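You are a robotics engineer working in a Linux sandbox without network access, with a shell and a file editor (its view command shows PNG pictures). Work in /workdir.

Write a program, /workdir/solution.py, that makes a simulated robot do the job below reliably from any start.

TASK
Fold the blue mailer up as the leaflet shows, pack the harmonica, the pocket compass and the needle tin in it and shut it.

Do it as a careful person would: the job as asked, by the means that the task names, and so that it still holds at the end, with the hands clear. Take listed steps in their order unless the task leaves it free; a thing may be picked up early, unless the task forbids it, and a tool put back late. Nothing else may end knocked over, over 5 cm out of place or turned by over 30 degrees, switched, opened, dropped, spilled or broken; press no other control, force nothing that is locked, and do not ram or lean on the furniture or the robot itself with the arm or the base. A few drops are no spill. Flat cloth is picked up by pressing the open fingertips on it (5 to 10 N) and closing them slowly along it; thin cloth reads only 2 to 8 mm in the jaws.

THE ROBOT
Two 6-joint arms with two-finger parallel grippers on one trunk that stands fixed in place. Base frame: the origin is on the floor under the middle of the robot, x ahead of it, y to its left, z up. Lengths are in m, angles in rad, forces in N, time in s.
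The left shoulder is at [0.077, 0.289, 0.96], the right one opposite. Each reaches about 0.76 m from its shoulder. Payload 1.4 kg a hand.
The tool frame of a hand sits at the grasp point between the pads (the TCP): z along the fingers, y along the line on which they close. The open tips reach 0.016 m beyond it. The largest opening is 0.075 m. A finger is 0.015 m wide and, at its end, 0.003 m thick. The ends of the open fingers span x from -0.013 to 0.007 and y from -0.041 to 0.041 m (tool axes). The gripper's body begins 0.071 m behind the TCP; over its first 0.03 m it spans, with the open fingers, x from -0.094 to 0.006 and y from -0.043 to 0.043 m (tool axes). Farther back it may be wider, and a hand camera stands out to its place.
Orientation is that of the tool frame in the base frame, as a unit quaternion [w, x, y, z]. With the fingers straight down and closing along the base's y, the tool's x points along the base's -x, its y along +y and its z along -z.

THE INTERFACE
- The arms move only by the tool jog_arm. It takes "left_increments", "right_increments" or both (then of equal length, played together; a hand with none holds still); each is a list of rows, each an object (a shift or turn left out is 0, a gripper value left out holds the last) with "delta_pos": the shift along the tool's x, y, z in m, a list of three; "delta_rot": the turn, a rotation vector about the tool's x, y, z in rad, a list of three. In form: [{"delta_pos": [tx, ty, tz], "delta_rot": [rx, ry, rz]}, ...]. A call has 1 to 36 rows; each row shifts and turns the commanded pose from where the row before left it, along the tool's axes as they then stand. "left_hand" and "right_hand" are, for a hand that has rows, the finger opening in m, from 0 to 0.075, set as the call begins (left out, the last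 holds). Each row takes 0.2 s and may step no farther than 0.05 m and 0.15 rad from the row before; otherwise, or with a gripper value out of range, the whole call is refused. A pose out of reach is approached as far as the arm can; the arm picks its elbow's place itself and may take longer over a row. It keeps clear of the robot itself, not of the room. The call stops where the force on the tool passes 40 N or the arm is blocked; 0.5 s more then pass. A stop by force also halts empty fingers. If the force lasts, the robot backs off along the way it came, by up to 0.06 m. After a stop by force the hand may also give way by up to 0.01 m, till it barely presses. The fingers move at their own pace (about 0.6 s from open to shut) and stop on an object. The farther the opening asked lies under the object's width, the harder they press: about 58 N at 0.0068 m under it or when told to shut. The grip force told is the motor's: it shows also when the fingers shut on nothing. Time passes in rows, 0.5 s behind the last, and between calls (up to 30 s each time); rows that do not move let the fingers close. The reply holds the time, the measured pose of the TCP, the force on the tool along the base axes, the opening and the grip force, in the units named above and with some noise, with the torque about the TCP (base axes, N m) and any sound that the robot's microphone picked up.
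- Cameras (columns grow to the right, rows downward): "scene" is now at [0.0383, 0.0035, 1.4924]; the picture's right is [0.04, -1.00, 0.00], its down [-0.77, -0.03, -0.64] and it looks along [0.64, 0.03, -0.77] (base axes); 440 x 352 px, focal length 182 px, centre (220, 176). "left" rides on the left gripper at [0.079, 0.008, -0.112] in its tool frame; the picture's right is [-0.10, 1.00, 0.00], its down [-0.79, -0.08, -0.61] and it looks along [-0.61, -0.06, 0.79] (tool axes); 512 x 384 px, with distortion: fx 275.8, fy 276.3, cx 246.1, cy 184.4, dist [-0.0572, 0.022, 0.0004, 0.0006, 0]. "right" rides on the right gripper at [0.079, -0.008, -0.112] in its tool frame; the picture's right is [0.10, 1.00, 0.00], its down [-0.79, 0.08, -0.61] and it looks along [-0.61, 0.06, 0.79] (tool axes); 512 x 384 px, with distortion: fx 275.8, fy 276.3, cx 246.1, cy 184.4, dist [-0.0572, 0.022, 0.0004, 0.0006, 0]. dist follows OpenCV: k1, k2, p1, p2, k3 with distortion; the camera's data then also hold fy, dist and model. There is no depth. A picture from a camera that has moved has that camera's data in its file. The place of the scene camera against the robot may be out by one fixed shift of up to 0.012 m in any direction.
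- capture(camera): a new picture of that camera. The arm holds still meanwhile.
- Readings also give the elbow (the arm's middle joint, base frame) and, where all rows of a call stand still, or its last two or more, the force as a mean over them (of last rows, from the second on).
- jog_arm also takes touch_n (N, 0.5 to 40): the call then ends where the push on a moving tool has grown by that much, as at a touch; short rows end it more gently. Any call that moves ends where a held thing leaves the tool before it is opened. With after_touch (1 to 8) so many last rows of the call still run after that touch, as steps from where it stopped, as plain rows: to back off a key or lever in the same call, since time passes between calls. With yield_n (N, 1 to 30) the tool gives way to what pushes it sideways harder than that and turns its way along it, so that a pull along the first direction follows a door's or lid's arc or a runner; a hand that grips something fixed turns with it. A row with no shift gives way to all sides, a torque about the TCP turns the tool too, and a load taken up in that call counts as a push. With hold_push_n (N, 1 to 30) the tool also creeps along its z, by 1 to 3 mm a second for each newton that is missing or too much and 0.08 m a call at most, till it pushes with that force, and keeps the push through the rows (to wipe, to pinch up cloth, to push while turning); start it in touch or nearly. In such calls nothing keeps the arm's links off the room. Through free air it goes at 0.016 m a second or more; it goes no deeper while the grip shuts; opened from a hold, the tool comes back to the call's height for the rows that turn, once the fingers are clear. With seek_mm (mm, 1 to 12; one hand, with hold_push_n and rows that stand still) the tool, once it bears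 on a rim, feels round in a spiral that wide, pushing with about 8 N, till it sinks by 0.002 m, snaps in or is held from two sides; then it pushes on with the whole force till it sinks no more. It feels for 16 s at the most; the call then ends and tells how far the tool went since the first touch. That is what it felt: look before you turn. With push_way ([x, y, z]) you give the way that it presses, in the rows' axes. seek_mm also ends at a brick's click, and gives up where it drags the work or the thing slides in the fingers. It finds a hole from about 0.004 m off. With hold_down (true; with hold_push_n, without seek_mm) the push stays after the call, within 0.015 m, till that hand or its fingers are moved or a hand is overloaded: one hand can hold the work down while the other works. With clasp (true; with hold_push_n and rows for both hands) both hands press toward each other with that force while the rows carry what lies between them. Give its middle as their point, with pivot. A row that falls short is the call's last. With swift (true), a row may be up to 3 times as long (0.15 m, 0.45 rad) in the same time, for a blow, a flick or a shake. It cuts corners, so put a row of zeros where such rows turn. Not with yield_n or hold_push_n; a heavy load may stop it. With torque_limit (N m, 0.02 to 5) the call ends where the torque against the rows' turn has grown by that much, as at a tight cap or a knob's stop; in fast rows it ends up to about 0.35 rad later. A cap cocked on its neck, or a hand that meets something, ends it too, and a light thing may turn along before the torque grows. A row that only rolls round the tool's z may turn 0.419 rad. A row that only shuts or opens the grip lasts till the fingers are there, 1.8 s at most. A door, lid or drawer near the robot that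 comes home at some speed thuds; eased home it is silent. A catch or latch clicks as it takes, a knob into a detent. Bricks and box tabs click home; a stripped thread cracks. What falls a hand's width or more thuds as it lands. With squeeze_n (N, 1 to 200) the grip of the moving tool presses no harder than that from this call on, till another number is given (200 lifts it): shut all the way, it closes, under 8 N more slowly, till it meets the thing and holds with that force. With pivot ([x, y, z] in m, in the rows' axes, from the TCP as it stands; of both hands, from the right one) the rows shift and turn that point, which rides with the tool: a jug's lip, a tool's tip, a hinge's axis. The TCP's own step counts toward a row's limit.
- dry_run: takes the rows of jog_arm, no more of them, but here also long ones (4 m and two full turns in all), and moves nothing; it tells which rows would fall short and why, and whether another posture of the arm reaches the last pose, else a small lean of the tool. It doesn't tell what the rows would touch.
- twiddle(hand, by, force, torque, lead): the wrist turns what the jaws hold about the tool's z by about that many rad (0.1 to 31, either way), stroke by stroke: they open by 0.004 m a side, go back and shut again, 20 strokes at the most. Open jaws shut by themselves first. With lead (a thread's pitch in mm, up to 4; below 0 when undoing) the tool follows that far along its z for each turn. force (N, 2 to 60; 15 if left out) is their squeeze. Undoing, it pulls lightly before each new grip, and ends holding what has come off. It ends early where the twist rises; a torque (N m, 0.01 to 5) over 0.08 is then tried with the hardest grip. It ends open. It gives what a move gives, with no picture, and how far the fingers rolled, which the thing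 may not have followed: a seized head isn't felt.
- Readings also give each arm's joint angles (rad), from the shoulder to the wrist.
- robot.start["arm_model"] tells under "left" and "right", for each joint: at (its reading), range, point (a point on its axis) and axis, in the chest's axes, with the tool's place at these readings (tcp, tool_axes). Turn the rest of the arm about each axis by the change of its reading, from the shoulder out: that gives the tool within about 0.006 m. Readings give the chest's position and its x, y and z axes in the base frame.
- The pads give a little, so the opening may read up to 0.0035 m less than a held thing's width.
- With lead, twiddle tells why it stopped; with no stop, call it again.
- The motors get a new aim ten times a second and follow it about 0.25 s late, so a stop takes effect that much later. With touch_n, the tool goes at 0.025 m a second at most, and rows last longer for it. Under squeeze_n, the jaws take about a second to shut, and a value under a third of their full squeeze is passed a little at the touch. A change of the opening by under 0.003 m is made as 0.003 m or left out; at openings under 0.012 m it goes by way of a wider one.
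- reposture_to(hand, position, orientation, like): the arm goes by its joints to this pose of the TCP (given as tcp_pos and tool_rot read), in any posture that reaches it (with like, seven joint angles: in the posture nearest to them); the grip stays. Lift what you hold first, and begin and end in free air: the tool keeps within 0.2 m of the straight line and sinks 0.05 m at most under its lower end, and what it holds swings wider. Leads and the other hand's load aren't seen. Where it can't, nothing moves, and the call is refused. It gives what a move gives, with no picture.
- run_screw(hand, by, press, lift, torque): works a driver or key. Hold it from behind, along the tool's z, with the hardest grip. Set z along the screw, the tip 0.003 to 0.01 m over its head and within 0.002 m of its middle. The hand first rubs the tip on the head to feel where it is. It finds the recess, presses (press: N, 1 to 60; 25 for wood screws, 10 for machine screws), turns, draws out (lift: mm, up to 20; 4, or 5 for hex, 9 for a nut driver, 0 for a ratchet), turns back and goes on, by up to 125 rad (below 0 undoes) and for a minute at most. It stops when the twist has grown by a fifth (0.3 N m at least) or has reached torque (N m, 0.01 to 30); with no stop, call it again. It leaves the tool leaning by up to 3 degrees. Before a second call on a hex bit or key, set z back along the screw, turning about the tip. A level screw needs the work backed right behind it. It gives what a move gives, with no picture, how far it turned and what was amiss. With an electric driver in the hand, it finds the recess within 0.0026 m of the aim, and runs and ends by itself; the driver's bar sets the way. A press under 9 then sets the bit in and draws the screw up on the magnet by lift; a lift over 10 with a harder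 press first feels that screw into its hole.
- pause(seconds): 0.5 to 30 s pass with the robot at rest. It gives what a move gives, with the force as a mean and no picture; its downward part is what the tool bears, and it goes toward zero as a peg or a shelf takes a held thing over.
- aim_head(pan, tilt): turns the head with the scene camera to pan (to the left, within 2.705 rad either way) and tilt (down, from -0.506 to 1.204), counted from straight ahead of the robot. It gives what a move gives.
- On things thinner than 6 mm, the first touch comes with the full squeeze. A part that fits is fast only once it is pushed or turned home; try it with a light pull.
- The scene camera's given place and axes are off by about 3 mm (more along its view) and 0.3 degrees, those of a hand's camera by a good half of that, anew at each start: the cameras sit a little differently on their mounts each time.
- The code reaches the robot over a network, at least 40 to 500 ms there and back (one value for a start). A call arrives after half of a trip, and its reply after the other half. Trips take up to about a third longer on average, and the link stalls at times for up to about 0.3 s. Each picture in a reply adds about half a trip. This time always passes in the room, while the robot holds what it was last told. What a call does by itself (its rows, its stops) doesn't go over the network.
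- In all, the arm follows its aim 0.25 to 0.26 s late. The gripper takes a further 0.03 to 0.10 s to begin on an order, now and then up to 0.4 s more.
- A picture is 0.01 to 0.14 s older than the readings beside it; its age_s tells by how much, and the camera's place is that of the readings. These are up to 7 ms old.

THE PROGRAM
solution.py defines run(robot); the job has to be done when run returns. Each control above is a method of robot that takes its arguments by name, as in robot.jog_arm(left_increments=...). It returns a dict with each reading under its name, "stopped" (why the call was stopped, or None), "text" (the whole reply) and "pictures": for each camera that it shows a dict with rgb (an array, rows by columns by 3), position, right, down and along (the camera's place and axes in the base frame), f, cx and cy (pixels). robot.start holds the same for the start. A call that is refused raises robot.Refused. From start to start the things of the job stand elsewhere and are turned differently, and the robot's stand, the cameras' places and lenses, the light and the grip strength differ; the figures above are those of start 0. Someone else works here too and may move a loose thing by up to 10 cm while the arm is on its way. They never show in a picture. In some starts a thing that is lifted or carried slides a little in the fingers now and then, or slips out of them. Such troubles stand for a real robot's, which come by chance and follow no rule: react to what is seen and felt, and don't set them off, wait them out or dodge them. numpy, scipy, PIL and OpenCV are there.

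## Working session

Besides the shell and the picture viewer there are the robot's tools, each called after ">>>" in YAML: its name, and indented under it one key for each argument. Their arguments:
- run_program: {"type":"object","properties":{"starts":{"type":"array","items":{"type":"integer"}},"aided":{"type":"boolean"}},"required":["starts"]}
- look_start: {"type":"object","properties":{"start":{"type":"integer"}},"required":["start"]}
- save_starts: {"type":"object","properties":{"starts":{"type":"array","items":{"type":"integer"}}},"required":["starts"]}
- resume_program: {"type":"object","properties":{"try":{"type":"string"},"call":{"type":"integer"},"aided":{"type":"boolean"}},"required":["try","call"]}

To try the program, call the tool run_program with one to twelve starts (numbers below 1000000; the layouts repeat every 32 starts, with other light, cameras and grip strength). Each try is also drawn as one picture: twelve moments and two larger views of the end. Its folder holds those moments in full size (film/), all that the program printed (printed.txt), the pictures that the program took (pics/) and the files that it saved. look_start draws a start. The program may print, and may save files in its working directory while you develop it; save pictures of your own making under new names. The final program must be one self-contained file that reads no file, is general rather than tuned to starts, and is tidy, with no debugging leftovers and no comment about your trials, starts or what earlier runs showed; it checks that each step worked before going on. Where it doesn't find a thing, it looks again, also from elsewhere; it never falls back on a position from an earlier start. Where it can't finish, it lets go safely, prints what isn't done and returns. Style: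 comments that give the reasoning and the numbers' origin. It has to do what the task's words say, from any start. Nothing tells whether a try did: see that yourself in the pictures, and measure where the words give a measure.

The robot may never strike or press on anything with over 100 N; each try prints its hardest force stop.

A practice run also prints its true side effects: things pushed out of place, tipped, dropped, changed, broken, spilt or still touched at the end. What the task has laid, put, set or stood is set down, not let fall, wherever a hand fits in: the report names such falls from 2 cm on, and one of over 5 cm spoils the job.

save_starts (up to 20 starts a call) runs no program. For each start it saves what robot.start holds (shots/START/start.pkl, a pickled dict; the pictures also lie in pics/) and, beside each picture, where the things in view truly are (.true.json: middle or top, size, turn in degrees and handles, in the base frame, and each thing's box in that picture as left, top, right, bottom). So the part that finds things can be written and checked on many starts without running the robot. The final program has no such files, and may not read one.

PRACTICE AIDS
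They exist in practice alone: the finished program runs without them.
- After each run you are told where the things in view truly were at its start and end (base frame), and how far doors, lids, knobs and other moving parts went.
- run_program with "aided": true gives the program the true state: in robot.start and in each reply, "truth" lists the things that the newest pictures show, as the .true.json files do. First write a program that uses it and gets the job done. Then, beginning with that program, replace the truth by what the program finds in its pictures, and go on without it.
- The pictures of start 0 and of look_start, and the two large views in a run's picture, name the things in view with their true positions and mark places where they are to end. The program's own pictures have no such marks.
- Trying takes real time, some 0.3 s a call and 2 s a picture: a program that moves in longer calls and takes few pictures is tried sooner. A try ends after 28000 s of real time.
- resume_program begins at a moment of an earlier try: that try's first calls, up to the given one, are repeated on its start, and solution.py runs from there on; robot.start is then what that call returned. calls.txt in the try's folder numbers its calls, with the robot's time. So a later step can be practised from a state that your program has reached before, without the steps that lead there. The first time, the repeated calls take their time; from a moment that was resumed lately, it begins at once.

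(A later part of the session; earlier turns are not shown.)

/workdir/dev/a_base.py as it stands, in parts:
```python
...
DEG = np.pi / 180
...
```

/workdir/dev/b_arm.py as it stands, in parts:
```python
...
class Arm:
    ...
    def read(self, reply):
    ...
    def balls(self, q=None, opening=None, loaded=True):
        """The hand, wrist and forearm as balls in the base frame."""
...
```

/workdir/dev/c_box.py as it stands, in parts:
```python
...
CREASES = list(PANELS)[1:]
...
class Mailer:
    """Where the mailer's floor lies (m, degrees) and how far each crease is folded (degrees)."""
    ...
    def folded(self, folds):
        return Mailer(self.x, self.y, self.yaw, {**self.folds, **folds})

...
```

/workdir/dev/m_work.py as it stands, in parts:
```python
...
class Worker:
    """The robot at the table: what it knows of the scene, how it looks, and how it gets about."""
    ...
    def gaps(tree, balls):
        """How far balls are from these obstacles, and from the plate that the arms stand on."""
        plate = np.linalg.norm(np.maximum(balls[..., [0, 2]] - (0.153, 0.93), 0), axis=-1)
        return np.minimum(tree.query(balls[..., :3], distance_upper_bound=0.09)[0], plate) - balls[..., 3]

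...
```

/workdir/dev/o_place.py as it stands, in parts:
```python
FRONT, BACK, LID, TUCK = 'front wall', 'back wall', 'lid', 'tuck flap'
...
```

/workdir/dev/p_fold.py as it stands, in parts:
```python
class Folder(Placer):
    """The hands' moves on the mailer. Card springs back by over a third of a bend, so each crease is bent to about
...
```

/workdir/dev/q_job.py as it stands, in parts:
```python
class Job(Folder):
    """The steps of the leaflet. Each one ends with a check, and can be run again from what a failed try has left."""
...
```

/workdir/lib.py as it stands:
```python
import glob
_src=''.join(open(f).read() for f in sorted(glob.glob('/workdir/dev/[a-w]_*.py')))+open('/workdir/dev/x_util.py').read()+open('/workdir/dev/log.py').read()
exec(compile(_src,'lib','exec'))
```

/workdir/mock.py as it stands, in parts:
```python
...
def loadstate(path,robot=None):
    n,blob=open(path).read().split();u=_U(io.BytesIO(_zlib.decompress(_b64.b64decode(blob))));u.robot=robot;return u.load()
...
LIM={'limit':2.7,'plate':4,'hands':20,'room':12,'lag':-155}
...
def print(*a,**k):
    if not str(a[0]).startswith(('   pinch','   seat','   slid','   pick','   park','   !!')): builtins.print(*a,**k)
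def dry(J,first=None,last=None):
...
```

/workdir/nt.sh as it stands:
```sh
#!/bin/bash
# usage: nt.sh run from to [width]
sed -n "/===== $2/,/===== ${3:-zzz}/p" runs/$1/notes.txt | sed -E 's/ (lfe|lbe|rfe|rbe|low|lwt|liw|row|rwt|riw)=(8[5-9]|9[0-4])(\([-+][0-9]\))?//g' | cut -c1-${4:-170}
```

```bash
cd /workdir && cat dev/n_pack.py dev/o_place.py
```

```text
GRASP = (-1, 0, 10)    # the point of the pads that holds a thing (mm, tool axes) ...
GRASP_HEIGHT = 0.010   # ... this far above its underside, which leaves the fingertips 4 mm over the table


class Packer(Worker):
    """Finds, picks up and sets down the three things."""
    grip = None   # of the thing that is being carried: the thing, the hand, its turn on the table and its tilt

    def find_things(self, things, views, tints):
        for thing in things:
            others = [other.pos for other in self.things if other.pos is not None and other is not thing]

            def allowed(places):
                return self.table.near_bare(places) & np.all([np.linalg.norm(places - p, axis=2) > 0.025 for p in others], 0)

            score, pos, yaw = thing.search(views, tints, np.array([0.5, 0.0]), (0.33, 0.69), 3 * MM, np.arange(-90, 90, 10), allowed)
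            print('   found', thing.name, '%.2f' % score, pos * 1e3, yaw)
            thing.pos, thing.yaw = (pos, yaw) if score > 0.35 else (None, 0.0)

    def search_table(self, things):
        """Look the whole table over again for things that are not where they were."""
        self.aside(*self.arms)
        views = []
        for arm in self.arms:
            views += self.look_over(arm)
            self.aside(arm)
        self.find_things(things, views, [tints_of(view, self.box) for view in views])

    def spot(self, arm, thing):
        """Look for the thing within 12 cm of where it was, then place it to a millimetre; unseen, it counts as lost."""
        views = [self.look(arm)]
        tints = [tints_of(views[0], self.box)]
        _, pos, yaw = thing.search(views, tints, thing.pos, 0.12, 3 * MM, np.arange(-90, 90, 7.5), self.table.near_bare)
        score, pos, yaw = thing.search(views, tints, pos, 0.006, MM, yaw + np.arange(-9, 10, 1.5))
        SPOTTED(self, thing, views[0], score, pos, yaw)
        thing.pos, thing.yaw = pos if score > 0.3 else None, yaw
        if thing.round and score > 0.3:
            thing.find_loop(views[0], tints[0])

    def fits(self, arm, pos, rot, opening, tree):
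        """Whether the open hand can come down on a place, and lift off from it."""
        at = np.r_[pos, TABLE + GRASP_HEIGHT]
        postures = [arm.reaches(p, rot, GRASP) for p in (at, at + 0.04 * UP, at - 0.085 * rot[:, 2])]
        return all(postures) and self.gaps(tree, np.array([arm.balls(q[0], opening, loaded=False) for q in postures])).min() > 0.004

    @staticmethod
    def opening_for(thing):
        return min(0.075, thing.width + 0.024)

    def grips(self, thing, tilts):
        """The ways to take a thing, best first: hand, the hand's turn on the table, and its pitch and lean."""
        tree, found = self.obstacles(thing, lowest=0.008), []
        for arm in self.arms:
            bearing, distance = self.bearing(arm, thing.pos)
            for yaw in bearing + np.arange(-90, 91, 15) if thing.round else thing.yaw + np.array([0, 180]):
                cost = abs(wrap(yaw - bearing)) / 90 + 6 * distance
                if thing.round:   # keep the loop from under the fingers; aslant, it needs no room in the mailer
                    aside = abs(abs(wrap(thing.yaw - yaw)) - 90)
                    cost += 3 * (aside < 35) + 1 * (aside > 58)
                found += [(cost + 0.4 * rank, arm, yaw, tilt) for rank, tilt in enumerate(tilts)]
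        for _, arm, yaw, (pitch, lean) in sorted(found, key=lambda grip: grip[0]):
            tilt = rot_x(lean) @ rot_y(-pitch) @ DOWN
            if self.fits(arm, thing.pos, rot_z(yaw) @ tilt, self.opening_for(thing), tree):
                yield arm, yaw, tilt

    def pick(self, thing, tilts):
        """Take a thing and lift it by 3 cm. Returns how far ahead of the pads it sits, or None where no such grip fits."""
        body, hovering = self.body, None
        for _ in range(12):
            if thing.pos is None:
                self.search_table([thing])
                hovering = None
            if thing.pos is None:
                raise Trouble('the %s is not on the table' % thing.name)
            grip = next(self.grips(thing, tilts), None)
            if grip is None:
                return None
            arm, yaw, tilt = grip
            rot, at = rot_z(yaw) @ tilt, np.r_[thing.pos, TABLE + GRASP_HEIGHT]
            hover = at - 0.085 * rot[:, 2]
            if hovering is not arm or np.linalg.norm(arm.pose(arm.q_aim, arm.tip)[0] - hover) > 0.02:
                self.aside(body.other(arm))
                self.travel(arm, hover, rot, GRASP, self.opening_for(thing))
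                body.settle(arm, within=2 * MM, rounds=2)
                hovering = arm
                self.spot(arm, thing)
                continue
            hovering = None
            body.follow(Way(arm, GRASP).to(hover, rot).to(at - 0.025 * rot[:, 2], speed=0.015))
            body.settle(arm, within=1.5 * MM)
            body.follow(Way(arm, GRASP).to(at, speed=0.006))
            body.settle(arm, within=1.5 * MM, rounds=2)
            if arm.lag()[2] > -0.006:   # else a finger has come down on the thing
                body.rest(arm, rows=5, opening=0, squeeze_n=25)
                body.follow(Way(arm, GRASP).by(0.03 * UP * self.holds(arm, thing), speed=0.008))
            print('   pick', thing.name, arm.hand, 'gap %.1f' % (arm.gap * 1e3))
            if not self.holds(arm, thing):
                self.let_go(arm, self.opening_for(thing), back=0.085)
                continue
            spots = (thing.cloud()[::2] - 0.005 * UP - at) @ rot + np.array(GRASP) * MM
            arm.load, self.grip = np.c_[spots, np.full(len(spots), 0.008)], (thing, *grip)
            thing.pos, thing.yaw = None, thing.yaw - yaw
            ahead = self.offset(arm, thing)
            if abs(ahead) < thing.length / 6:
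                return ahead
            self.lay(at[:2], yaw)   # so far from the pads, it would soon slip out
        raise Trouble('the %s could not be picked up' % thing.name)

    @staticmethod
    def holds(arm, thing):
        return -0.004 < arm.gap - thing.width < 0.007

    def offset(self, arm, thing):
        """How far ahead of the pads' middle the held thing sits. The fingers hide much of its outline."""
        self.body.settle(arm, within=3 * MM, rounds=1)
        view, (pos, rot) = self.look(arm), arm.pose(tip=np.array(GRASP) * MM)
        ahead = unit(cross(rot[:, 1], UP))
        score, seen, _ = thing.search([view], [tints_of(view)], pos[:2], 0.025, MM, [np.arctan2(ahead[1], ahead[0]) / DEG],
                                      lambda places: np.abs((places - pos[:2]) @ rot[:2, 1]) < 0.004, pos[2] - GRASP_HEIGHT, on_wood=False)
        IN_HAND(self, thing, view, score, (seen - pos[:2]) @ ahead[:2], pos, ahead)
        return (seen - pos[:2]) @ ahead[:2] if score > 0.13 else 0.0

    def set_down(self, at, rot, opening, nudge=(0, 0, 0)):
        """Lower the carried thing the last bit and open the fingers."""
        body, (thing, arm, _, _) = self.body, self.grip
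        body.follow(Way(arm, GRASP).to(at + 0.008 * UP, rot, speed=0.008))
        body.settle(arm, within=1.5 * MM, rounds=2)
        body.follow(Way(arm, GRASP).to(at + 0.002 * UP, speed=0.004).to(at + nudge, speed=0.003))
        if not self.holds(arm, thing):
            raise Trouble('the %s has slipped from the fingers' % thing.name)
        arm.load, self.grip = Arm.load, None
        body.rest(arm, rows=3, opening=opening, squeeze_n=200)

    def lay(self, pos, yaw):
        """Put the carried thing on the table, and see where it has come to lie."""
        thing, arm, _, tilt = self.grip
        rot, at = rot_z(yaw) @ tilt, np.r_[pos, TABLE + GRASP_HEIGHT]
        self.travel(arm, at + 0.03 * UP, rot, GRASP)
        self.set_down(at, rot, self.opening_for(thing))
        self.body.follow(Way(arm, GRASP).by(-0.085 * rot[:, 2], speed=0.015))
        thing.pos, thing.yaw = pos, thing.yaw + yaw
        self.spot(arm, thing)

    def put_away(self, keep_out):
        """Lay the carried thing at the nearest place that keeps off these points and where the hand can take it again."""
        (thing, arm, _, tilt), table = self.grip, self.table
        taken = table.distance(np.vstack([keep_out] + [other.cloud()[:, :2] for other in self.things if other.pos is not None]))
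        places, tree = table.places[::2, ::2].reshape(-1, 2), self.obstacles(lowest=0.008)
        reach = np.linalg.norm(places - arm.chain.point[0, :2], axis=1)
        places = places[(reach < 0.53) & (reach > 0.25) & (table.room(places) > 0.06) & (taken[table.cell(places)] > thing.width / 2 + 0.015)]
        cost = np.linalg.norm(places - arm.pose()[0][:2], axis=1) - 2 * np.minimum(taken[table.cell(places)], 0.06)
        for pos in places[np.argsort(cost)]:
            yaw = self.bearing(arm, pos)[0]
            discs = thing.balls(pos, yaw)
            if ((taken[table.cell(discs)] > discs[:, 2] + 0.012) & (discs[:, 0] - discs[:, 2] > table.edge + 0.015)).all() and \
                    all(self.fits(arm, pos, rot_z(yaw) @ t, self.opening_for(thing), tree) for t in (tilt, rot_y(-22) @ DOWN)):
                print('   park', thing.name, pos * 1e3)
                return self.lay(pos, yaw)
        self.lay(arm.pose(tip=np.array(GRASP) * MM)[0][:2], self.grip[2])

    def park(self, thing, keep_out):
        """Move a thing out of the way, with any grip that fits."""
        if self.pick(thing, [(22, 0), (10, 0), (0, 0), (32, 0), (10, 10), (10, -10), (42, 0), (10, 20), (10, -20)]) is None:
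            self.rake(thing)
        else:
            self.put_away(keep_out)

    def rake(self, thing):
        raise Trouble('the %s is out of reach' % thing.name)

    def in_box(self, arm, thing):
        """Whether the thing's outline shows on the mailer's floor. The harmonica's is faint, as it mirrors the card."""
        pos = self.box.point((-35, 30 * arm.side, 170))
        self.aside(self.body.other(arm))
        view = self.look_from(arm, pos, self.hand(arm, 0, np.interp(self.bearing(arm, pos)[1], (0.43, 0.55), (0, 25))))
        score, seen, yaw = thing.search([view], [tints_of(view)], self.box.point((0, 0, 0))[:2], (0.04, 0.065), 2 * MM,
                                        np.arange(-90, 90, 6), floor=TABLE + CARD * MM, on_wood=False)
        IN_BOX(self, thing, view, score, seen, yaw)
        return score > (0.35 if thing.length > 0.06 else 0.58)

    def pack(self, thing, u, v, pitch, lean=0.0):
        """Lay a thing at (u, v) on the mailer's floor: lengthwise from front to back, or with a lean across the back.
        The last 5 mm take it toward the back, since the tuck flap needs room behind the front wall."""
        body, tilts = self.body, [(pitch, 0), (pitch - 7, 0), (pitch + 7, 0)]
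        if thing.pos is None:
            self.search_table([thing])
        if thing.pos is None and any(self.in_box(arm, thing) for arm in self.arms):
            return
        for _ in range(3):
            ahead = self.pick(thing, tilts)
            if ahead is not None:
                break
            self.park(thing, self.box.cloud()[:, :2])
        else:
            raise Trouble('no grip on the %s fits into the mailer' % thing.name)
        box, (_, arm, _, tilt) = self.box, self.grip
        spin = -90 * arm.side if lean else 0
        rot = rot_z(box.yaw) @ rot_y(-lean) @ rot_z(spin) @ tilt
        at = box.point((u, v, CARD + 11 + lean / 6)) - ahead * box.way(rot_z(spin)[:, 0])
        self.travel(arm, at + box.way((-0.025, 0, 0.11)), rot, GRASP)
        body.follow(Way(arm, GRASP).to(at + 0.066 * UP, speed=0.012))
        body.settle(arm, within=1.5 * MM)
        self.set_down(at, rot, thing.width + 0.009, box.way((0.005, 0, 0)))
        body.follow(Way(arm, GRASP).by(box.way((-0.006, 0, 0.03)), speed=0.008).by(box.way((-0.024, 0, 0.08)), speed=0.012))
        if not self.in_box(arm, thing):
            self.search_table([thing])
        if thing.pos is not None:
            raise Trouble('the %s is not in the mailer' % thing.name)


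FRONT, BACK, LID, TUCK = 'front wall', 'back wall', 'lid', 'tuck flap'
PIVOT = np.array([40.0, 0, 0])   # the flat blank fits in a circle of 237 mm about this point


class Placer(Packer):
    """Makes room on the table and slides the flat blank to where both hands can work on it."""

    def take_stock(self):
        views = self.survey()
        tints = [tints_of(view, self.box) for view in views]
        self.table = table = Table(views, tints, self.box)
        self.find_things(self.things, views, tints)
        for _ in range(2):
            lost = [thing for thing in self.things if thing.pos is None]
            if lost:
                self.search_table(lost)
        for thing in self.things:
            if thing.pos is None:
                raise Trouble('the %s is nowhere to be seen' % thing.name)
        table.take_out(self.things)
        self.choose_places()

    def choose_places(self):
        """The work is done near x = 0.42, where both arms reach best, and midway between the wall and the kit."""
        table = self.table
        strip = table.places[table.bare & (np.abs(table.places[..., 0] - 0.48) < 0.06)][:, 1]
        y = np.clip(np.percentile(strip, (2, 98)).mean() - 0.03, -0.06, 0.05)
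        x = max(0.42, table.edge + 0.10)
        while table.room((x, min(y, 0) + 0.04)) < 0.252 and x > table.edge + 0.07:
            x -= 0.005
        self.crosswise = x, min(y, 0), 90.0                      # the lid to the left
        self.lengthwise = max(0.42, table.edge + 0.10), y, 0.0   # the lid away from the robot
        print('   edge %.3f' % table.edge, 'C %.3f %.3f' % (x, y), 'span', np.percentile(strip, (2, 98)) * 1e3)

    def stroke(self, box):
        """The next stroke toward the crosswise place, in five stages: of those that keep the blank 12 mm from the
        leaflet, the one that leaves the least to do."""
        shift = (Mailer(*self.crosswise).point(PIVOT) - box.point(PIVOT))[:2]
        spin = wrap(self.crosswise[2] - box.yaw)
        if np.linalg.norm(shift) < 0.012 and abs(spin) < 4:
            return []
        shares = [(a / (np.linalg.norm(shift) // 0.14 + 1), b / (abs(spin) // 55 + 1)) for b in (1, 0.5, 0) for a in (1, 0.5)]
        for a, b in shares:
            stages = [Mailer(*(box.point(PIVOT)[:2] + s * a * shift - rot_z(yaw)[:2] @ PIVOT * MM), yaw)
                      for s in np.linspace(0, 1, 5) for yaw in [box.yaw + s * b * spin]]
            rooms = [self.table.room(stage.cloud()).min() for stage in stages]
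            if min(rooms) >= min(0.012, rooms[0]):
                break
        return stages

    def clear_table(self):
        """Move the things that lie where the blank will pass, or where the hands will work close over the table."""
        clouds, stages = [], [self.box]
        while stages and len(clouds) < 40:
            clouds += [stage.cloud() for stage in stages]
            stages = self.stroke(stages[-1])
        places = self.table.places.reshape(-1, 2)
        work = np.zeros(len(places), bool)
        for (x, y, _), right, left in ((self.crosswise, -0.3, 0.4), (self.lengthwise, -0.35, 0.35)):
            ahead, beside = (places - (x, y)).T
            work |= (np.hypot(ahead, beside) < 0.235) | ((ahead > -0.06) & (ahead < 0.10) & (beside > right) & (beside < left))
        keep_out = np.vstack([cloud[:, :2] for cloud in clouds] + [places[work]])
        distance = self.table.distance(keep_out)
        for _ in range(8):
            for thing in self.things:
                if thing.pos is None or distance[self.table.cell(thing.cloud())].min() < 0.01:
                    self.park(thing, keep_out)
                    break
            else:
                return

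    def slide(self, stages):
        """A fingertip of each hand presses on the blank with 7 N, and both carry it through the stages."""
        body, tip, paths = self.body, (4, 0, 14), {}
        spots = np.array([(u, v, CARD) for u in range(-100, 251, 10) for v in range(-200, 201, 10)
                          if abs(v) <= (200 if abs(u) <= 30 else 110 if abs(u) <= 80 else 60)])
        tracks = np.array([stage.point(spots) for stage in stages])
        for arm in self.arms:
            cost = np.linalg.norm(tracks[..., :2] - (0.40, self.crosswise[1] + 0.02 + 0.17 * arm.side), axis=2).max(0)
            cost += 5 * np.maximum(self.table.edge + 0.025 - tracks[..., 0].min(0), 0)
            paths[arm] = path = tracks[:, cost.argmin()]
            self.travel(arm, path[0] + 0.05 * UP, self.outreach(arm, path[0]), tip, 0)
        body.settle(*self.arms, within=3 * MM, rounds=1)
        self.measure(None, *self.arms)
        if np.linalg.norm(self.box.point(spots) - tracks[0], axis=1).max() > 0.012:
            return
        body.follow(*(Way(arm, tip).to(path[0] + 0.008 * UP, speed=0.012).to(path[0], speed=0.004).to(push=-7 * UP, rows=2)
                      for arm, path in paths.items()))
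        ways = [Way(arm, tip) for arm in paths]
        rows = int(max(np.linalg.norm(path[1] - path[0]) for path in paths.values()) / 0.008) + 1
        for way, path in zip(ways, paths.values()):
            way.to(push=-7 * UP + 4 * unit(path[1] - path[0]), rows=2)   # 4 N is about what the blank drags with
            for before, point in zip(path, path[1:]):
                way.to(point, self.outreach(way.arm, point), push=-7 * UP + 4 * unit(point - before), rows=rows)
        body.follow(*ways)
        body.follow(*(Way(arm, tip).by(-arm.lag()[:3] * (1, 1, 0), push=-7 * UP, rows=2).to(push=np.zeros(3), rows=2)
                      .by(0.06 * UP, speed=0.012) for arm in self.arms))
        self.box = stages[-1]
        self.measure(None, *self.arms, shift=0.02)

    def place_blank(self):
        for _ in range(12):
            stages = self.stroke(self.box)
            if not stages:
                self.box = self.box.moved(self.box.x, self.box.y, wrap(self.box.yaw))
                return
            self.slide(stages)
        raise Trouble('the blank does not slide into place')
```

```bash
cd /workdir && cat dev/d_see.py
```

```text
class Camera:
    """A camera, and by what shift and turn (its own axes) it sits otherwise than it is told to."""

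    def __init__(self, start, name, arm=None):
        self.name, self.arm = name, arm
        self.error = np.zeros(6)
        self.doubt = np.array([1.5 * MM] * 3 + [0.2 * DEG] * 3 if arm else [8 * MM] * 3 + [0.4 * DEG] * 3)
        if arm:
            pos, rot = View.told_pose(start['pictures'][name])
            self.mount = arm.read_rot.T @ (pos - arm.read_pos), arm.read_rot.T @ rot


def blueness_of(rgb):
    """About +0.3 on the card, -0.3 on the wood and 0 on what is grey, in light or shade."""
    red, _, blue = np.moveaxis(rgb.astype(np.float32), 2, 0)
    return (blue - red) / (blue + red + 20)


def hand_hulls(opening):
    """The hand as its own camera sees it: the corners (m, tool axes) of each finger and of the body."""
    finger = np.array([(8, -1, 17), (8, 4, 17), (-6, -1, 17), (-6, 4, 17), (7, 18, -36), (6, 29, -54), (6, 29, -70),
                       (8, -1, -70), (-94, -1, -52), (-94, 27, -52), (-50, 12, -24)]) + (0, opening / MM / 2, 0)
    body = np.array([(x, y, z) for x in (4, -50) for y in (-48, 48) for z in (-66, -130)])
    return finger * MM, finger * (MM, -MM, MM), body * MM


class View:
    """A picture with its camera's pose, and the pixels that the robot itself covers in it."""

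    def __init__(self, camera, picture, arms):
        self.camera = camera
        self.rgb = np.asarray(picture['rgb'])
        self.size = np.array(self.rgb.shape[1::-1])
        self.focal = np.array([picture['f'], picture.get('fy', picture['f'])])
        self.centre = np.array([picture['cx'], picture['cy']])
        self.dist = picture.get('dist', np.zeros(5))
        self.told = self.told_pose(picture)
        if camera.arm:
            rot = self.told[1] @ camera.mount[1].T
            self.q = camera.arm.angles(self.told[0] - rot @ camera.mount[0], rot, camera.arm.q)
        self.slack = np.zeros(6)   # play in the joints, different in each picture
        self.marks = None
        self.place()
        self.hidden = np.zeros(self.size[::-1], np.uint8)
        for arm in arms:
            pos, rot = arm.pose()
            for hull in hand_hulls(arm.gap):
                if arm is camera.arm or ((hull @ rot.T + pos - self.pos) @ self.rot[:, 2]).min() > 0.02:
                    self.paint(self.hidden, self.project(hull @ rot.T + pos))
            for *centre, radius in [] if arm is camera.arm else arm.balls(arm.q):
                depth = (centre - self.pos) @ self.rot[:, 2]
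                if depth > radius + 0.01:
                    pixel = np.clip(self.project(np.array(centre)), -3e3, 3e3).astype(int).tolist()
                    cv2.circle(self.hidden, pixel, int(self.focal[0] * (radius + 0.004) / depth), 1, -1)

    def blueness(self):
        return blueness_of(self.rgb) * (1 - self.hidden)

    def cardness(self):
        return np.clip((self.blueness - 0.03) / 0.1, -1, 1) * (1 - self.hidden)

    @staticmethod
    def told_pose(picture):
        axes = np.array([picture['right'], picture['down'], picture['along']]).T
        return np.array(picture['position']), Rotation.from_matrix(axes).as_matrix()

    def place(self):
        pos, rot = self.told
        if self.camera.arm:
            pos, rot = self.camera.arm.pose(self.q, self.camera.mount[0])
            rot = rot @ self.camera.mount[1]
        error = self.camera.error + self.slack
        self.pos, self.rot = pos + rot @ error[:3], rot @ rot_of(error[3:])

    def project(self, points):
        """Pixels of points in the base frame; those behind the lens or far outside land far outside."""
        local = (points - self.pos) @ self.rot
        depth = np.maximum(local[..., 2], 0.005)
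        x, y = local[..., 0] / depth, local[..., 1] / depth
        k1, k2, p1, p2, _ = self.dist
        r2 = np.minimum(x * x + y * y, 2.0)
        gain = 1 + k1 * r2 + k2 * r2 * r2
        xy = np.clip(x * y, -1, 1)
        bent = np.stack([x * gain + 2 * p1 * xy + p2 * (r2 + 2 * np.minimum(x * x, 2)),
                         y * gain + 2 * p2 * xy + p1 * (r2 + 2 * np.minimum(y * y, 2))], -1)
        return bent * self.focal + self.centre

    def from_above(self, image, middle, half, step, height, outside=0, steep=False):
        """The image laid onto a level plane: rows run along x and columns along y, around a middle."""
        spans = (at + np.arange(-round(h / step), round(h / step) + 1) * step for at, h in zip(middle, np.broadcast_to(half, 2)))
        x, y = np.meshgrid(*spans, indexing='ij')
        pixels = self.project(np.stack([x, y, np.full_like(x, height)], -1)).astype(np.float32)
        if steep:   # seen flatter than 26 degrees, things are drawn out to twice their height and more
            pixels[np.hypot(x - self.pos[0], y - self.pos[1]) > 2 * (self.pos[2] - height)] = -9
        return cv2.remap(image, pixels[..., 0], pixels[..., 1], cv2.INTER_LINEAR, borderValue=outside)

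    @staticmethod
    def paint(mask, pixels):
        cv2.fillConvexPoly(mask, cv2.convexHull(np.round(np.clip(pixels, -3e3, 3e3) * 8).astype(np.int32)), 1, shift=3)

    def shadow(self, mailer):
        """The pixels that the mailer would cover."""
        mask = np.zeros(self.size[::-1], np.uint8)
        slabs = [mailer.point(panel.slab, name) for name, panel in PANELS.items()]
        for pixels in np.split(self.project(np.vstack(slabs)), np.cumsum([len(slab) for slab in slabs[:-1]])):
            self.paint(mask, pixels)
        return mask

    def misfit(self, mailer):
        """Of the pixels that the mailer would cover, how many show wood, and how many there are."""
        covered = (self.shadow(mailer) > 0) & (self.hidden == 0)
        return np.array([(self.blueness[covered] < -0.1).sum(), covered.sum()])


def rim_points():
    """Points every 4 mm along the edges of all panels: panel, place, way along the edge, way outward."""
    rows = []
    for index, panel in enumerate(PANELS.values()):
        for a, b in zip(panel.outline, np.roll(panel.outline, -1, axis=0)):
            length, along = np.linalg.norm(b - a), unit(b - a)
            outward = cross(along, UP)
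            outward *= np.sign(outward @ (a - panel.outline.mean(0)))
            if length > 9:
                rows += [np.r_[index, a + s * along, along, outward] for s in np.linspace(3, length - 3, int(length / 4))]
    rows = np.array(rows)
    return rows[:, 0].astype(int), rows[:, 1:4], rows[:, 4:7], rows[:, 7:]


RIM_PANEL, RIM_PLACE, RIM_ALONG, RIM_OUTWARD = rim_points()
RIM_MOVED = np.array([[carries(crease, name) for crease in CREASES] for name in PANELS])[RIM_PANEL]


def rim_frames(mailer):
    rots, shifts = (np.array(part)[RIM_PANEL] for part in zip(*(mailer.frame(name) for name in PANELS)))
    return rots, shifts


def mark_edges(view, mailer, reach):
    """Find, within reach (px) of where the model puts it, each bit of the outline that stands out against wood."""
    rots, shifts = rim_frames(mailer)
    place, along, outward = (np.einsum('nij,nj->ni', rots, part) for part in (RIM_PLACE * MM, RIM_ALONG, RIM_OUTWARD))
    sight, face = view.pos - place - shifts, rots[:, :, 2]
    # Of the card's two faces, the outline belongs to the far one where the cut edge is seen, else to the near one.
    upper = ((sight * face).sum(1) > 0) != ((sight * outward).sum(1) > 0)
    flat = RIM_PLACE + UP * np.where(upper, CARD - 0.2, 0.2)[:, None]
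    points = np.einsum('nij,nj->ni', rots, flat * MM) + shifts
    pixels = view.project(points)
    normals = unit(view.project(points + along * MM) - pixels + 1e-9)[:, ::-1] * [1, -1]
    beyond = view.project(points + (outward + face * np.where(upper, 1, -1)[:, None]) * MM) - pixels
    normals *= np.sign((normals * beyond).sum(1))[:, None]

    def sample(image, offsets, order):
        at = pixels[:, None] + offsets[None, :, None] * normals[:, None]
        return map_coordinates(image, [at[..., 1], at[..., 0]], order=order, cval=0)

    free = (sample(view.shadow(mailer), np.array([2.0, 4.5]), 0) == 0).all(1) & ((points - view.pos) @ view.rot[:, 2] > 0.03)
    free &= (np.abs(pixels - view.size / 2) < view.size / 2 - 4).all(1)
    offsets = np.arange(-reach - 3, reach + 3.1, 0.5)
    blue = sample(view.blueness, offsets, 1)
    drop = np.where((blue[:, :-12] > 0.1) & (blue[:, 12:] < -0.08), blue[:, 4:-8] - blue[:, 8:-4], 0)
    best = (drop * np.exp(-0.5 * (offsets[6:-6] / reach) ** 2)).argmax(1)
    weight = np.where(np.abs(np.arange(drop.shape[1]) - best[:, None]) <= 3, np.maximum(drop, 0), 0)
    found = pixels + normals * ((weight @ offsets[6:-6]) / (weight.sum(1) + 1e-9))[:, None]
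    seen = np.nonzero(free & (drop.max(1) > 0.12))[0]
    view.marks = seen, flat[seen], found[seen], normals[seen]


def fit(mailer, views, doubts, prior, spread, slack=1.0, calibrate=False, rounds=3):
    """The mailer, moved and folded until its outline lies on the views' marks (robust Gauss-Newton).

    doubts: how far x, y, yaw and each crease may be from the prior. spread: the miss (px) at which a mark counts half.
    slack: a factor on the play allowed to each picture's pose. With calibrate, the joints' zeros and the cameras'
    mounts are fitted too."""
    cameras = list(dict.fromkeys(view.camera for view in views)) if calibrate else []
    for _ in range(rounds):
        away, sigma = [mailer.state() - prior.state()], [doubts]
        for camera in cameras:
            away += [camera.error, camera.arm.error if camera.arm else np.zeros(12)]
            sigma += [camera.doubt, np.r_[[2 * DEG] * 6, 8 * MM, 8 * MM, 4 * MM, [0.6 * DEG] * 3]]
        away += [view.slack for view in views]
        sigma += [np.array([0.6 * MM] * 3 + [0.15 * DEG] * 3) * slack] * len(views)
        away, sigma = np.concatenate(away), np.concatenate(sigma) + 1e-9
        normal, pull = np.eye(len(away)), -away / sigma
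        rots, shifts = rim_frames(mailer)
        axes = np.array([UP] + [mailer.way(PANELS[name].axis, name) for name in CREASES])
        pivots = np.array([mailer.point((0, 0, 0))] + [mailer.point(PANELS[name].hinge, name) for name in CREASES])
        for index, view in enumerate(views):
            seen, flat, found, normals = view.marks
            points = np.einsum('nij,nj->ni', rots[seen], flat * MM) + shifts[seen]
            pixels = view.project(points)
            miss = ((found - pixels) * normals).sum(1)
            slope = np.stack([((view.project(points + 1e-5 * e) - pixels) * normals).sum(1) / 1e-5 for e in np.eye(3)], 1)

            def turning(axes, pivots):
                return cross(points, slope) @ axes.T - slope @ cross(axes, pivots).T

            jac = np.zeros((len(seen), len(away)))
            jac[:, :2] = slope[:, :2]
            jac[:, 2:len(doubts)] = turning(axes, pivots) * DEG
            jac[:, 3:len(doubts)] *= RIM_MOVED[seen]
            by_camera = -np.c_[slope @ view.rot, turning(view.rot.T, np.tile(view.pos, (3, 1)))]
            first = len(doubts) + 18 * len(cameras) + 6 * index
            jac[:, first:first + 6] = by_camera
            if calibrate:
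                first, arm = len(doubts) + 18 * cameras.index(view.camera), view.camera.arm
                jac[:, first:first + 6] = by_camera
                if arm:
                    _, _, joints, joint_axes = arm.chain.links(view.q)
                    jac[:, first + 6:first + 18] = -np.c_[turning(joint_axes, joints), slope, turning(np.eye(3), joints[[0] * 3])]
            # Neighbouring marks share their errors, so each counts as if it were good to 1 px only.
            weight = 1 / (1 + (miss / spread) ** 2)
            jac *= sigma
            normal += jac.T @ (jac * weight[:, None])
            pull += jac.T @ (weight * miss)
            view.miss = miss
        step = np.linalg.solve(normal, pull) * sigma
        mailer = Mailer.of(mailer.state() + step[:len(doubts)])
        rest = iter(step[len(doubts):].reshape(-1, 6))
        for camera in cameras:
            camera.error, error = camera.error + next(rest), np.r_[next(rest), next(rest)]
            if camera.arm:
                camera.arm.correct(camera.arm.error + error)
        for view in views:
            view.slack = view.slack + next(rest)
            view.place()
    return mailer


def scan(prior, views, doubts):
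    """The rough match that fit needs to start from: try each doubtful number in turn, in ever finer steps, for the
    mailer that covers the most card and the least wood. A shift by one doubt has to gain 150 px."""
    def score(state):
        mailer = Mailer.of(state)
        gain = sum(cv2.sumElems(view.cardness * view.shadow(mailer))[0] * (1 if view.camera.arm else 4) for view in views)
        return gain - 150 * (((state - prior.state()) / doubts) ** 2).sum()

    state = prior.state()
    widths = doubts / np.r_[3 * MM, 3 * MM, 1.2, [3.0] * len(CREASES)]
    best = score(state)
    for step, count in ((0.5, 4), (0.33, 2), (0.17, 2), (0.08, 2)):
        for index in np.argsort(-widths):
            if widths[index] * step < 0.3:
                break
            around = state
            for k in (*range(-count, 0), *range(1, count + 1)):
                trial = around + k * step * doubts * (np.arange(len(doubts)) == index)
                gain = score(trial)
                if gain > best:
                    best, state = gain, trial
    return Mailer.of(state)


def refine(mailer, views, doubts, prior, reaches=(8, 5, 3), slack=1.0):
    for reach in reaches:
        for view in views:
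            mark_edges(view, mailer, reach if view.camera.arm else max(2, reach // 2))
        mailer = fit(mailer, views, doubts, prior, reach / 4, slack)
    return mailer


def doubts_of(shift=0.0, yaw=0.0, creases=None):
    return np.array([shift, shift, yaw] + [(creases or {}).get(name, 0.0) for name in CREASES]) + 1e-9


def search_flat(view, middle, half, yaws):
    """The flat blank's best match in a view laid onto the table, and the share of it that is seen blue there."""
    step, size = 5 * MM, 56
    blue = view.from_above(np.clip(view.blueness / 0.2, -1, 1), middle, half + size * step, step, TABLE + 2 * MM)
    best = None
    for yaw in yaws:
        shape = np.zeros((2 * size + 1,) * 2, np.uint8)
        for panel in PANELS.values():
            corners = (panel.outline * MM @ rot_z(yaw).T)[:, 1::-1] / step + size
            cv2.fillPoly(shape, [np.round(corners * 8).astype(np.int32)], 1, shift=3)
        pattern = 2 * shape.astype(np.float32) - cv2.dilate(shape, np.ones((7, 7), np.uint8))
        _, score, _, (column, row) = cv2.minMaxLoc(cv2.matchTemplate(blue, pattern, cv2.TM_CCORR))
        if best is None or score > best[0]:
            share = (blue[row:row + len(shape), column:column + len(shape)][shape > 0] > 0.5).mean()
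            centre = np.array(middle) + (np.array([row, column]) - (len(blue) - len(shape)) / 2) * step
            best = score, Mailer(*centre, yaw), share
    return best[1:]


def align(view, mailer):
    """Mark the flat blank's outline in a view whose camera may be centimetres and degrees from where it is read."""
    seen, _ = search_flat(view, (mailer.x, mailer.y), 0.08, mailer.yaw + np.arange(-12, 13, 2))
    spin = rot_z(mailer.yaw - seen.yaw)
    pos = mailer.point((0, 0, 0)) + spin @ (view.pos - seen.point((0, 0, 0)))
    view.slack = np.r_[view.rot.T @ (pos - view.pos), vec_of(view.rot.T @ spin @ view.rot)]
    view.place()
    refine(mailer, [view], doubts_of(), mailer, (14, 9, 5, 3), slack=30)
    view.slack = np.zeros(6)
    view.place()


def calibrate(prior, views):
    mailer = prior
    for spread in (30, 8, 2):
        mailer = fit(mailer, views, doubts_of(0.02, 3), prior, spread, calibrate=True, rounds=2)
    for view in views:
        mark_edges(view, mailer, 3)
    return fit(mailer, views, doubts_of(0.02, 3), prior, 0.6, calibrate=True)


def tie_fingertips(views):
    """Shift the arm's tool to where its own camera sees the two open fingertips.

    The fingers are the only thing that is grey in all the views, so the views' median shows them alone."""
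    view, camera, arm = views[0], views[0].camera, views[0].camera.arm
    grey = cv2.resize(np.median([np.abs(blueness_of(v.rgb)) for v in views], axis=0), None, fx=4, fy=4, interpolation=cv2.INTER_CUBIC)
    view.slack = np.zeros(6)
    view.place()
    pos, rot = arm.pose(view.q)
    corners = pos + np.array([(6, -39, 14), (6, 39, 14)]) * MM @ rot.T
    found = []
    for column, row in np.round(4 * view.project(corners)).astype(int):
        patch = grey[row - 48:row + 64, column - 48:column + 48]
        _, parts = cv2.connectedComponents((patch < np.percentile(patch, (3, 70)).mean()).astype(np.uint8))
        rows, columns = np.nonzero(parts == np.bincount(parts[-1], parts[-1] > 0).argmax())
        apex = np.array([columns[rows < rows.min() + 8].mean() + column - 48, rows.min() + row - 48])
        found.append((apex - 1.5) / 4)
    slope = np.stack([(view.project(corners + MM * way) - view.project(corners)).ravel() for way in rot.T], 1)
    shift = np.linalg.lstsq(slope, (np.array(found) - view.project(corners)).ravel(), rcond=None)[0]
    if np.linalg.norm(shift) < 8:
        arm.chain.tcp = arm.chain.tcp + arm.chain.rot @ shift * MM
        camera.error[:3] -= camera.mount[1].T @ shift * MM
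```

```bash
cd /workdir && cat dev/f_room.py
```

```text
def tints_of(view, mailer=None):
    """Log ratios red/green and green/blue, less the wood's, and log brightness; NaN on the robot and the mailer."""
    red, green, blue = np.moveaxis(np.log(cv2.GaussianBlur(view.rgb.astype(np.float32), (0, 0), 0.7) + 8), 2, 0)
    tints = np.dstack([red - green, green - blue, green])
    tints[cv2.dilate(view.hidden | (view.shadow(mailer) if mailer else 0), np.ones((5, 5), np.uint8)) > 0] = np.nan
    wood = tints[tints[..., 0] + tints[..., 1] > 0.3]
    return tints - (np.median(wood, 0) if len(wood) else np.zeros(3, np.float32))


def mosaic(views, layers, middle, half, step, height):
    """One layer for each view, laid onto a level plane; their median drops what only one of them shows."""
    tops = np.sort([view.from_above(layer, middle, half, step, height, np.nan, steep=True) for view, layer in zip(views, layers)], 0)
    count = np.isfinite(tops).sum(0)[None]
    return (np.take_along_axis(tops, np.maximum(count - 1, 0) // 2, 0) + np.take_along_axis(tops, count // 2 % len(tops), 0))[0] / 2


def disc(radius):
    return cv2.getStructuringElement(cv2.MORPH_ELLIPSE, (2 * radius + 1,) * 2)


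def edges_of(tints, least):
    """Each edge in a picture as a complex number: its angle is twice that of the normal, whichever side is darker,
    and its size nears 1 where the step per pixel passes least. Colour counts more than brightness."""
    along_x, along_y = (cv2.Sobel(tints * np.float32([2.5, 1.5, 1]), -1, *order) / 8 for order in ((0, 1), (1, 0)))
    slope = along_x + 1j * along_y
    return (slope ** 2).sum(2) / ((np.abs(slope) ** 2).sum(2) + least ** 2)


class Thing:
    """One of the things to pack (mm). It is known by a patch on its top: the harmonica's steel lid, the compass's
    dial, the tin's red lid. patch is its length, width and corner radius; tint mixes the two log ratios to about 1 on
    it and 0 on wood."""
    HEIGHT = 0.016

    def __init__(self, name, length, width, tint, patch):
        self.name, self.length, self.width = name, length * MM, width * MM
        self.tint, self.patch = np.float32([*tint, 0]), patch
        self.round = length == width
        self.pos, self.yaw = None, 0.0   # on the table; of a round thing, yaw is where its loop points

    def search(self, views, tints, middle, half, step, yaws, allowed=None, floor=TABLE, on_wood=True):
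        """Score, place and turn of the best match. Each sixth of the patch's outline has to show. On wood, each sixth
        should also have the tint and none of the rim around it, and farther out there should be nothing: a copper
        can's top looks like the dial. Colour alone would not do, as steel mirrors the room and glare washes it out."""
        size = int((self.patch[0] / 2 + 28) * MM / step) + 1
        half = np.round(np.array(half) / step) * step
        plane = middle, half + size * step, step, floor + self.HEIGHT
        colour = np.nan_to_num(mosaic(views, [t @ self.tint for t in tints], *plane))
        edges = np.array([edges_of(view.from_above(t, *plane, (np.nan,) * 3, steep=True), 0.012 + 8 * step) for view, t in zip(views, tints)])
        edges = np.nansum(edges, 0) / np.maximum(np.isfinite(edges).sum(0), 1)
        clutter, colour = np.abs(edges) + 2 * np.clip(-colour - 0.8, 0, 1), np.clip(colour, -0.3, 1.5)
        grid = np.moveaxis(np.mgrid[-size:size + 1, -size:size + 1], 0, 2) * step / MM
        corner, radius, best = np.array(self.patch[:2]) / 2, self.patch[2], (-np.inf,)

        def mean(image, area, factor=1.0):
            return cv2.filter2D(np.float32(image), -1, np.float32(area * factor / area.sum()))[size:-size, size:-size]

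        for yaw in [self.yaw] if self.round else yaws:
            local = grid @ rot_z(yaw)[:2, :2]
            beyond = np.abs(local) - corner + radius
            outside = np.linalg.norm(np.maximum(beyond, 0), axis=2) + np.minimum(beyond.max(2), 0) - radius
            sixths = np.round(np.arctan2(local[..., 1] / corner[1], local[..., 0] / corner[0]) / (60 * DEG)) % 6 == np.arange(6)[:, None, None]
            normal = 2 * np.arctan2(*np.gradient(outside)[::-1])
            band, within = np.exp(-0.5 * (outside / max(1.2, 0.6 * step / MM)) ** 2), np.clip(0.5 - outside * MM / step, 0, 1)
            line = [mean(edges.real, part, np.cos(normal)) + mean(edges.imag, part, np.sin(normal)) for part in band * sixths]
            score = (np.min(line, 0) + np.mean(line, 0)) / 2
            if on_wood:
                face, rim = ([mean(colour, part) for part in area * sixths] for area in (within, (1 - within) * (outside < 8)))
                score += np.clip(np.min(face, 0) - np.max(rim, 0) + np.mean(face, 0) - np.mean(rim, 0), -2, 1.6) / 4
                score -= 0.7 * mean(clutter, (outside > 16) & (outside < 27))
            places = middle - half + np.moveaxis(np.indices(score.shape), 0, 2) * step
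            if allowed:
                score = score * allowed(places)
            if score.max() > best[0]:
                best = score.max(), places[np.unravel_index(score.argmax(), score.shape)], yaw
        return best

    def cloud(self):
        spots = np.mgrid[-1:1:9j, -1:1:5j].reshape(2, -1).T
        spots = spots[np.linalg.norm(spots, axis=1) <= 1.1] if self.round else spots
        return np.c_[self.pos + spots * (self.length / 2, self.width / 2) @ rot_z(self.yaw)[:2, :2].T, np.full(len(spots), TABLE + 0.014)]

    def find_loop(self, view, tints):
        """The brass loop is the yellowest spot just outside the case; it sits half way up."""
        turns = np.arange(-180, 180, 5)
        ring = np.array([[(*self.pos, TABLE + 0.009) + rot_z(a) @ (r * MM, 0, 0) for r in (26, 27.5, 29)] for a in turns])
        pixels = view.project(ring)
        yellow = map_coordinates(np.nan_to_num(tints[..., 1] - tints[..., 0]), [pixels[..., 1], pixels[..., 0]], order=1).mean(1)
        self.yaw = turns[(yellow - np.minimum(np.roll(yellow, 4), np.roll(yellow, -4)).clip(0) * 2).argmax()]

    def balls(self, pos=None, yaw=None):
        """Its footprint as a row of discs (x, y, radius)."""
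        pos, yaw = (self.pos, self.yaw) if pos is None else (pos, yaw)
        reach = (self.length - self.width) / 2
        spine = np.linspace(-reach, reach, 5)[:, None] * rot_z(yaw)[:2, 0]
        return np.c_[pos + spine, np.full(5, self.width / 2 + 0.005)]


def things_to_pack():
    return [Thing('harmonica', 100, 27, (-5, 0), (88, 25, 2)), Thing('pocket compass', 48, 48, (-5, 0), (42, 42, 21)),
            Thing('needle tin', 48, 36, (3, -3), (48, 36, 3))]


class Table:
    """The bare wood around the mailer, as a grid of cells."""
    MIDDLE, HALF, CELL = np.array([0.5, 0.0]), np.array([0.39, 0.75]), 0.005

    def __init__(self, views, tints, mailer):
        # Whatever stands on the table has sharp edges in colour or brightness; the grain and the glare have none.
        layers = [np.where(cv2.dilate(np.isnan(t[..., 0]).astype(np.uint8), disc(2)), np.float32('nan'),
                           cv2.morphologyEx(np.nan_to_num(t), cv2.MORPH_GRADIENT, disc(2)) @ np.float32([2, 0, 1])) for t in tints]
        sharp = mosaic(views, layers, self.MIDDLE, self.HALF, self.CELL, TABLE)
        self.places = self.MIDDLE - self.HALF + np.moveaxis(np.indices(sharp.shape), 0, 2) * self.CELL
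        self.plain, self.seed = sharp < 0.4, self.cell(mailer.point((20, 0, 0)))
        # The front edge is the first row, from the mailer toward the robot, that is mostly twice as sharp as the grain.
        rows = np.ma.median(np.ma.masked_invalid(sharp[:, 50:250]), 1).filled(1)
        row = np.nonzero(rows[:self.seed[0]] > 2 * rows[self.seed[0]:self.seed[0] + 20].min())[0].max(initial=0)
        self.edge = self.places[row, 0, 0]
        self.plain |= self.distance(mailer.cloud()) < 0.02
        self.plain[:row + 1] = False
        self.flood(0.02)

    def cell(self, points):
        cells = np.round((np.asarray(points)[..., :2] - self.places[0, 0]) / self.CELL).astype(int)
        return tuple(np.moveaxis(np.clip(cells, 0, np.array(self.places.shape[:2]) - 1), -1, 0))

    def distance(self, points):
        mask = np.ones(self.places.shape[:2], np.uint8)
        mask[self.cell(points)] = 0
        return cv2.distanceTransform(mask, cv2.DIST_L2, 5) * self.CELL

    def flood(self, radius):
        """Bare is what a disc can reach from the mailer, specks aside."""
        size = round(radius / self.CELL)
        _, parts, stats, _ = cv2.connectedComponentsWithStats((~self.plain).astype(np.uint8))
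        plain = (self.plain | (stats[:, cv2.CC_STAT_AREA] < 30)[parts]).astype(np.uint8)
        _, parts = cv2.connectedComponents(cv2.erode(plain, disc(size)))
        self.bare = cv2.dilate((parts == parts[self.seed]).astype(np.uint8), disc(size + size // 4)) & plain > 0
        self.off_bare = self.distance(self.places[self.bare])
        beyond = ~self.bare & (self.places[..., 0] > self.edge + 0.03)
        self.off_clutter = self.distance(self.places[beyond])
        # For the hands: the radio kit on the right is 0.1 m high, the leaflet and the wall are taller.
        foot = self.places[beyond & (self.off_bare < 0.06)][::3]
        self.cloud = np.vstack([np.c_[foot, np.full(len(foot), TABLE + z)][(foot[:, 1] > -0.38) | (z < 0.11)]
                                for z in np.arange(0.01, 0.3, 0.03)])

    def take_out(self, things):
        for thing in things:
            self.plain |= (self.distance(thing.balls()) < thing.width / 2 + 0.03) & (self.places[..., 0] > self.edge)
        self.seed = self.cell((self.edge + 0.15, self.places[self.seed][1]))
        self.flood(0.06)

    def near_bare(self, points):
        return self.off_bare[self.cell(points)] < 0.045

    def room(self, points):
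        """How far points are from the wall, the leaflet and the kit."""
        return self.off_clutter[self.cell(points)]
```

```bash
cd /workdir && for s in 32 35 33 38; do echo "## $s"; grep -h "edge" runs/076_start$s/notes.txt | head -1; grep -E "bend_tuck" runs/076_start$s/log.txt | cut -c1-110;  ./nt.sh 076_start$s right_wing shut | grep '>>' ; done; cat > m3.py <<'E'
exec(open('mock.py').read().split("if __name__")[0])
_c=Folder.carry
def carry(s,arm,states,weight=0.0):
    _c(s,arm,states,weight)
    if weight==10:
        b=arm.balls();b2=arm.balls(arm.q_told)
        print('aim',np.round(arm.q_aim/DEG),'told',np.round(arm.q_told/DEG),'plate %.0f told %.0f'%(Worker.gaps(NONE,b).min()*1e3,Worker.gaps(NONE,b2).min()*1e3), 'lowest', (b[:,2]-b[:,3]).min().round(3))
Job.carry=carry
for p in ['runs/076_start35/state_take_stock.txt']:
  for x,y in ((0.395,0.08),(0.41,0.08),(0.43,0.08),(0.395,0.05),(0.395,0.03),(0.41,0.03),(0.43,0.03),(0.41,0.0)):
    print('###',x,y);J=loadstate(p);J.done=13
    for t in J.things: t.pos=None
    J.box=Mailer(*J.lengthwise,{k:90 for k in CREASES if k not in (LID,TUCK,'right lid wing')}).folded({LID:-6,TUCK:16})
    _mv=Folder.move_to;Job.move_to=lambda s,a,pl:_mv(s,a,(x,y,0))
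    LIM['limit']=5
    dry(J)
print(J.left.chain.low/DEG,J.left.chain.high/DEG)
E
python3 m3.py | grep -v "lid height"
```

```text
## 32
93    edge 0.280 C 0.420 -0.033 span [-525.  520.]
1164 1427.4 l L[ 1 -3 12] 2.0 R[0 1 0] 0.0 press_down:1643<bend_tuck:1854<fold_wing:2030
1165 1433.5 l L[-1  1  2] 2.0 R[0 0 0] 0.0 carry:1633<bend_tuck:1855<fold_wing:2030
1166 1435.7 lr L[-1  1  1] 2.1 R[ 0  0 -1] 0.0 carry:1633<bend_tuck:1855<fold_wing:2030
1167 1436.7 l L[ 0 -3  9] 2.0 R[ 0  0 -1] 0.0 carry:1633<bend_tuck:1855<fold_wing:2030
1168 1442.3  L[ 0 -1  9] 2.1 R[-1 -1  0] 0.0 bend_tuck:1857<fold_wing:2030<insist:2081
1169 1445.5 l L[0 0 6] 2.1 R[-1 -1  0] 0.0 carry:1633<bend_tuck:1858<fold_wing:2030
1165    >> 1433.5 stopped in row 24 (left hand): the arm was blocked; the commanded pose is now the measured one
1166    >> 1435.7 stopped in row 5 (left hand): the arm was blocked; the commanded pose is now the measured one
## 35
82    edge 0.285 C 0.420 0.018 span [-475.  570.]
1136 1623.5 l L[ 0  2 12] 2.2 R[ 0  0 -2] 0.0 press_down:1643<bend_tuck:1854<fold_wing:2030
1137 1629.6 l L[-1  1  3] 2.2 R[ 0  0 -1] 0.0 carry:1633<bend_tuck:1855<fold_wing:2030
1138 1631.9 lr L[0 2 2] 2.2 R[-1  0  0] 0.0 carry:1633<bend_tuck:1855<fold_wing:2030
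1139 1633.3 l L[0 0 9] 2.2 R[ 0 -1  0] 0.0 carry:1633<bend_tuck:1855<fold_wing:2030
1140 1639.1  L[0 0 9] 2.2 R[ 1  0 -1] 0.0 bend_tuck:1857<fold_wing:2030<insist:2081
1141 1642.5 l L[ 1 -1  5] 2.2 R[0 1 0] 0.0 carry:1633<bend_tuck:1858<fold_wing:2030
1137    >> 1629.6 stopped in row 24 (left hand): the arm was blocked; the commanded pose is now the measured one
1138    >> 1631.9 stopped in row 5 (left hand): the arm was blocked; the commanded pose is now the measured one
## 33
83    edge 0.250 C 0.420 0.050 span [-405.  630.]
1089 1476.9 l L[0 0 2] 2.0 R[ 1  0 -1] 0.0 press_down:1643<bend_tuck:1854<fold_wing:2030
1090 1482.5 l L[ 0  0 12] 2.0 R[ 0  0 -1] 0.0 carry:1633<bend_tuck:1855<fold_wing:2030
1091 1488.4  L[ 0  1 11] 2.0 R[ 0  0 -1] 0.0 bend_tuck:1857<fold_wing:2030<insist:2081
1092 1491.7 l L[0 0 2] 2.0 R[1 1 0] 0.0 carry:1633<bend_tuck:1858<fold_wing:2030
## 38
92    edge 0.285 C 0.420 -0.033 span [-525.  520.]
1250 1491.5 l L[ 1  3 11] 2.0 R[ 0  0 -1] 0.0 press_down:1643<bend_tuck:1854<fold_wing:2030
1251 1496.9 l L[ 1  2 10] 2.0 R[ 0  0 -1] 0.0 carry:1633<bend_tuck:1855<fold_wing:2030
1252 1502.5  L[1 0 9] 2.0 R[ 0  0 -1] 0.0 bend_tuck:1857<fold_wing:2030<insist:2081
1253 1505.7 l L[0 1 4] 2.0 R[ 0  0 -1] 0.0 carry:1633<bend_tuck:1858<fold_wing:2030
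### 0.395 0.08
aim [ 32.  18. 158. -77.  90. -81.] told [ 33.  23. 161. -64.  90. -79.] plate 32 told 15 lowest 0.881
     ! limit l 3 travel<aside
### 0.41 0.08
aim [ 30.  20. 155. -75.  88. -82.] told [ 31.  24. 158. -62.  88. -79.] plate 44 told 27 lowest 0.881
     ! limit l 3 travel<aside
### 0.43 0.08
aim [ 28.  22. 151. -73.  86. -82.] told [ 29.  26. 154. -60.  86. -80.] plate 61 told 44 lowest 0.881
     ! limit l 3 travel<aside
### 0.395 0.05
aim [ 37.  20. 154. -74.  95. -80.] told [ 38.  25. 157. -62.  95. -78.] plate 35 told 19 lowest 0.881
### 0.395 0.03
aim [ 41.  22. 151. -73.  98. -80.] told [ 41.  26. 154. -60.  98. -77.] plate 38 told 21 lowest 0.881
### 0.41 0.03
aim [ 39.  23. 148. -71.  97. -80.] told [ 39.  28. 151. -59.  96. -78.] plate 50 told 33 lowest 0.881
### 0.43 0.03
aim [ 36.  25. 144. -70.  94. -80.] told [ 37.  30. 148. -57.  94. -78.] plate 67 told 50 lowest 0.881
     ! limit l 3 close_lid<shut
     ! limit r 3 travel<aside
### 0.41 0.0
aim [ 43.  25. 143. -69. 101. -79.] told [ 44.  30. 146. -57. 100. -77.] plate 53 told 37 lowest 0.881
     ! limit r 3 travel<back_up
     ! limit r 3 travel<aside
[-148.  -88.    2.  -88.    2. -118.] [173. 118. 175.  88. 178. 118.]
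```

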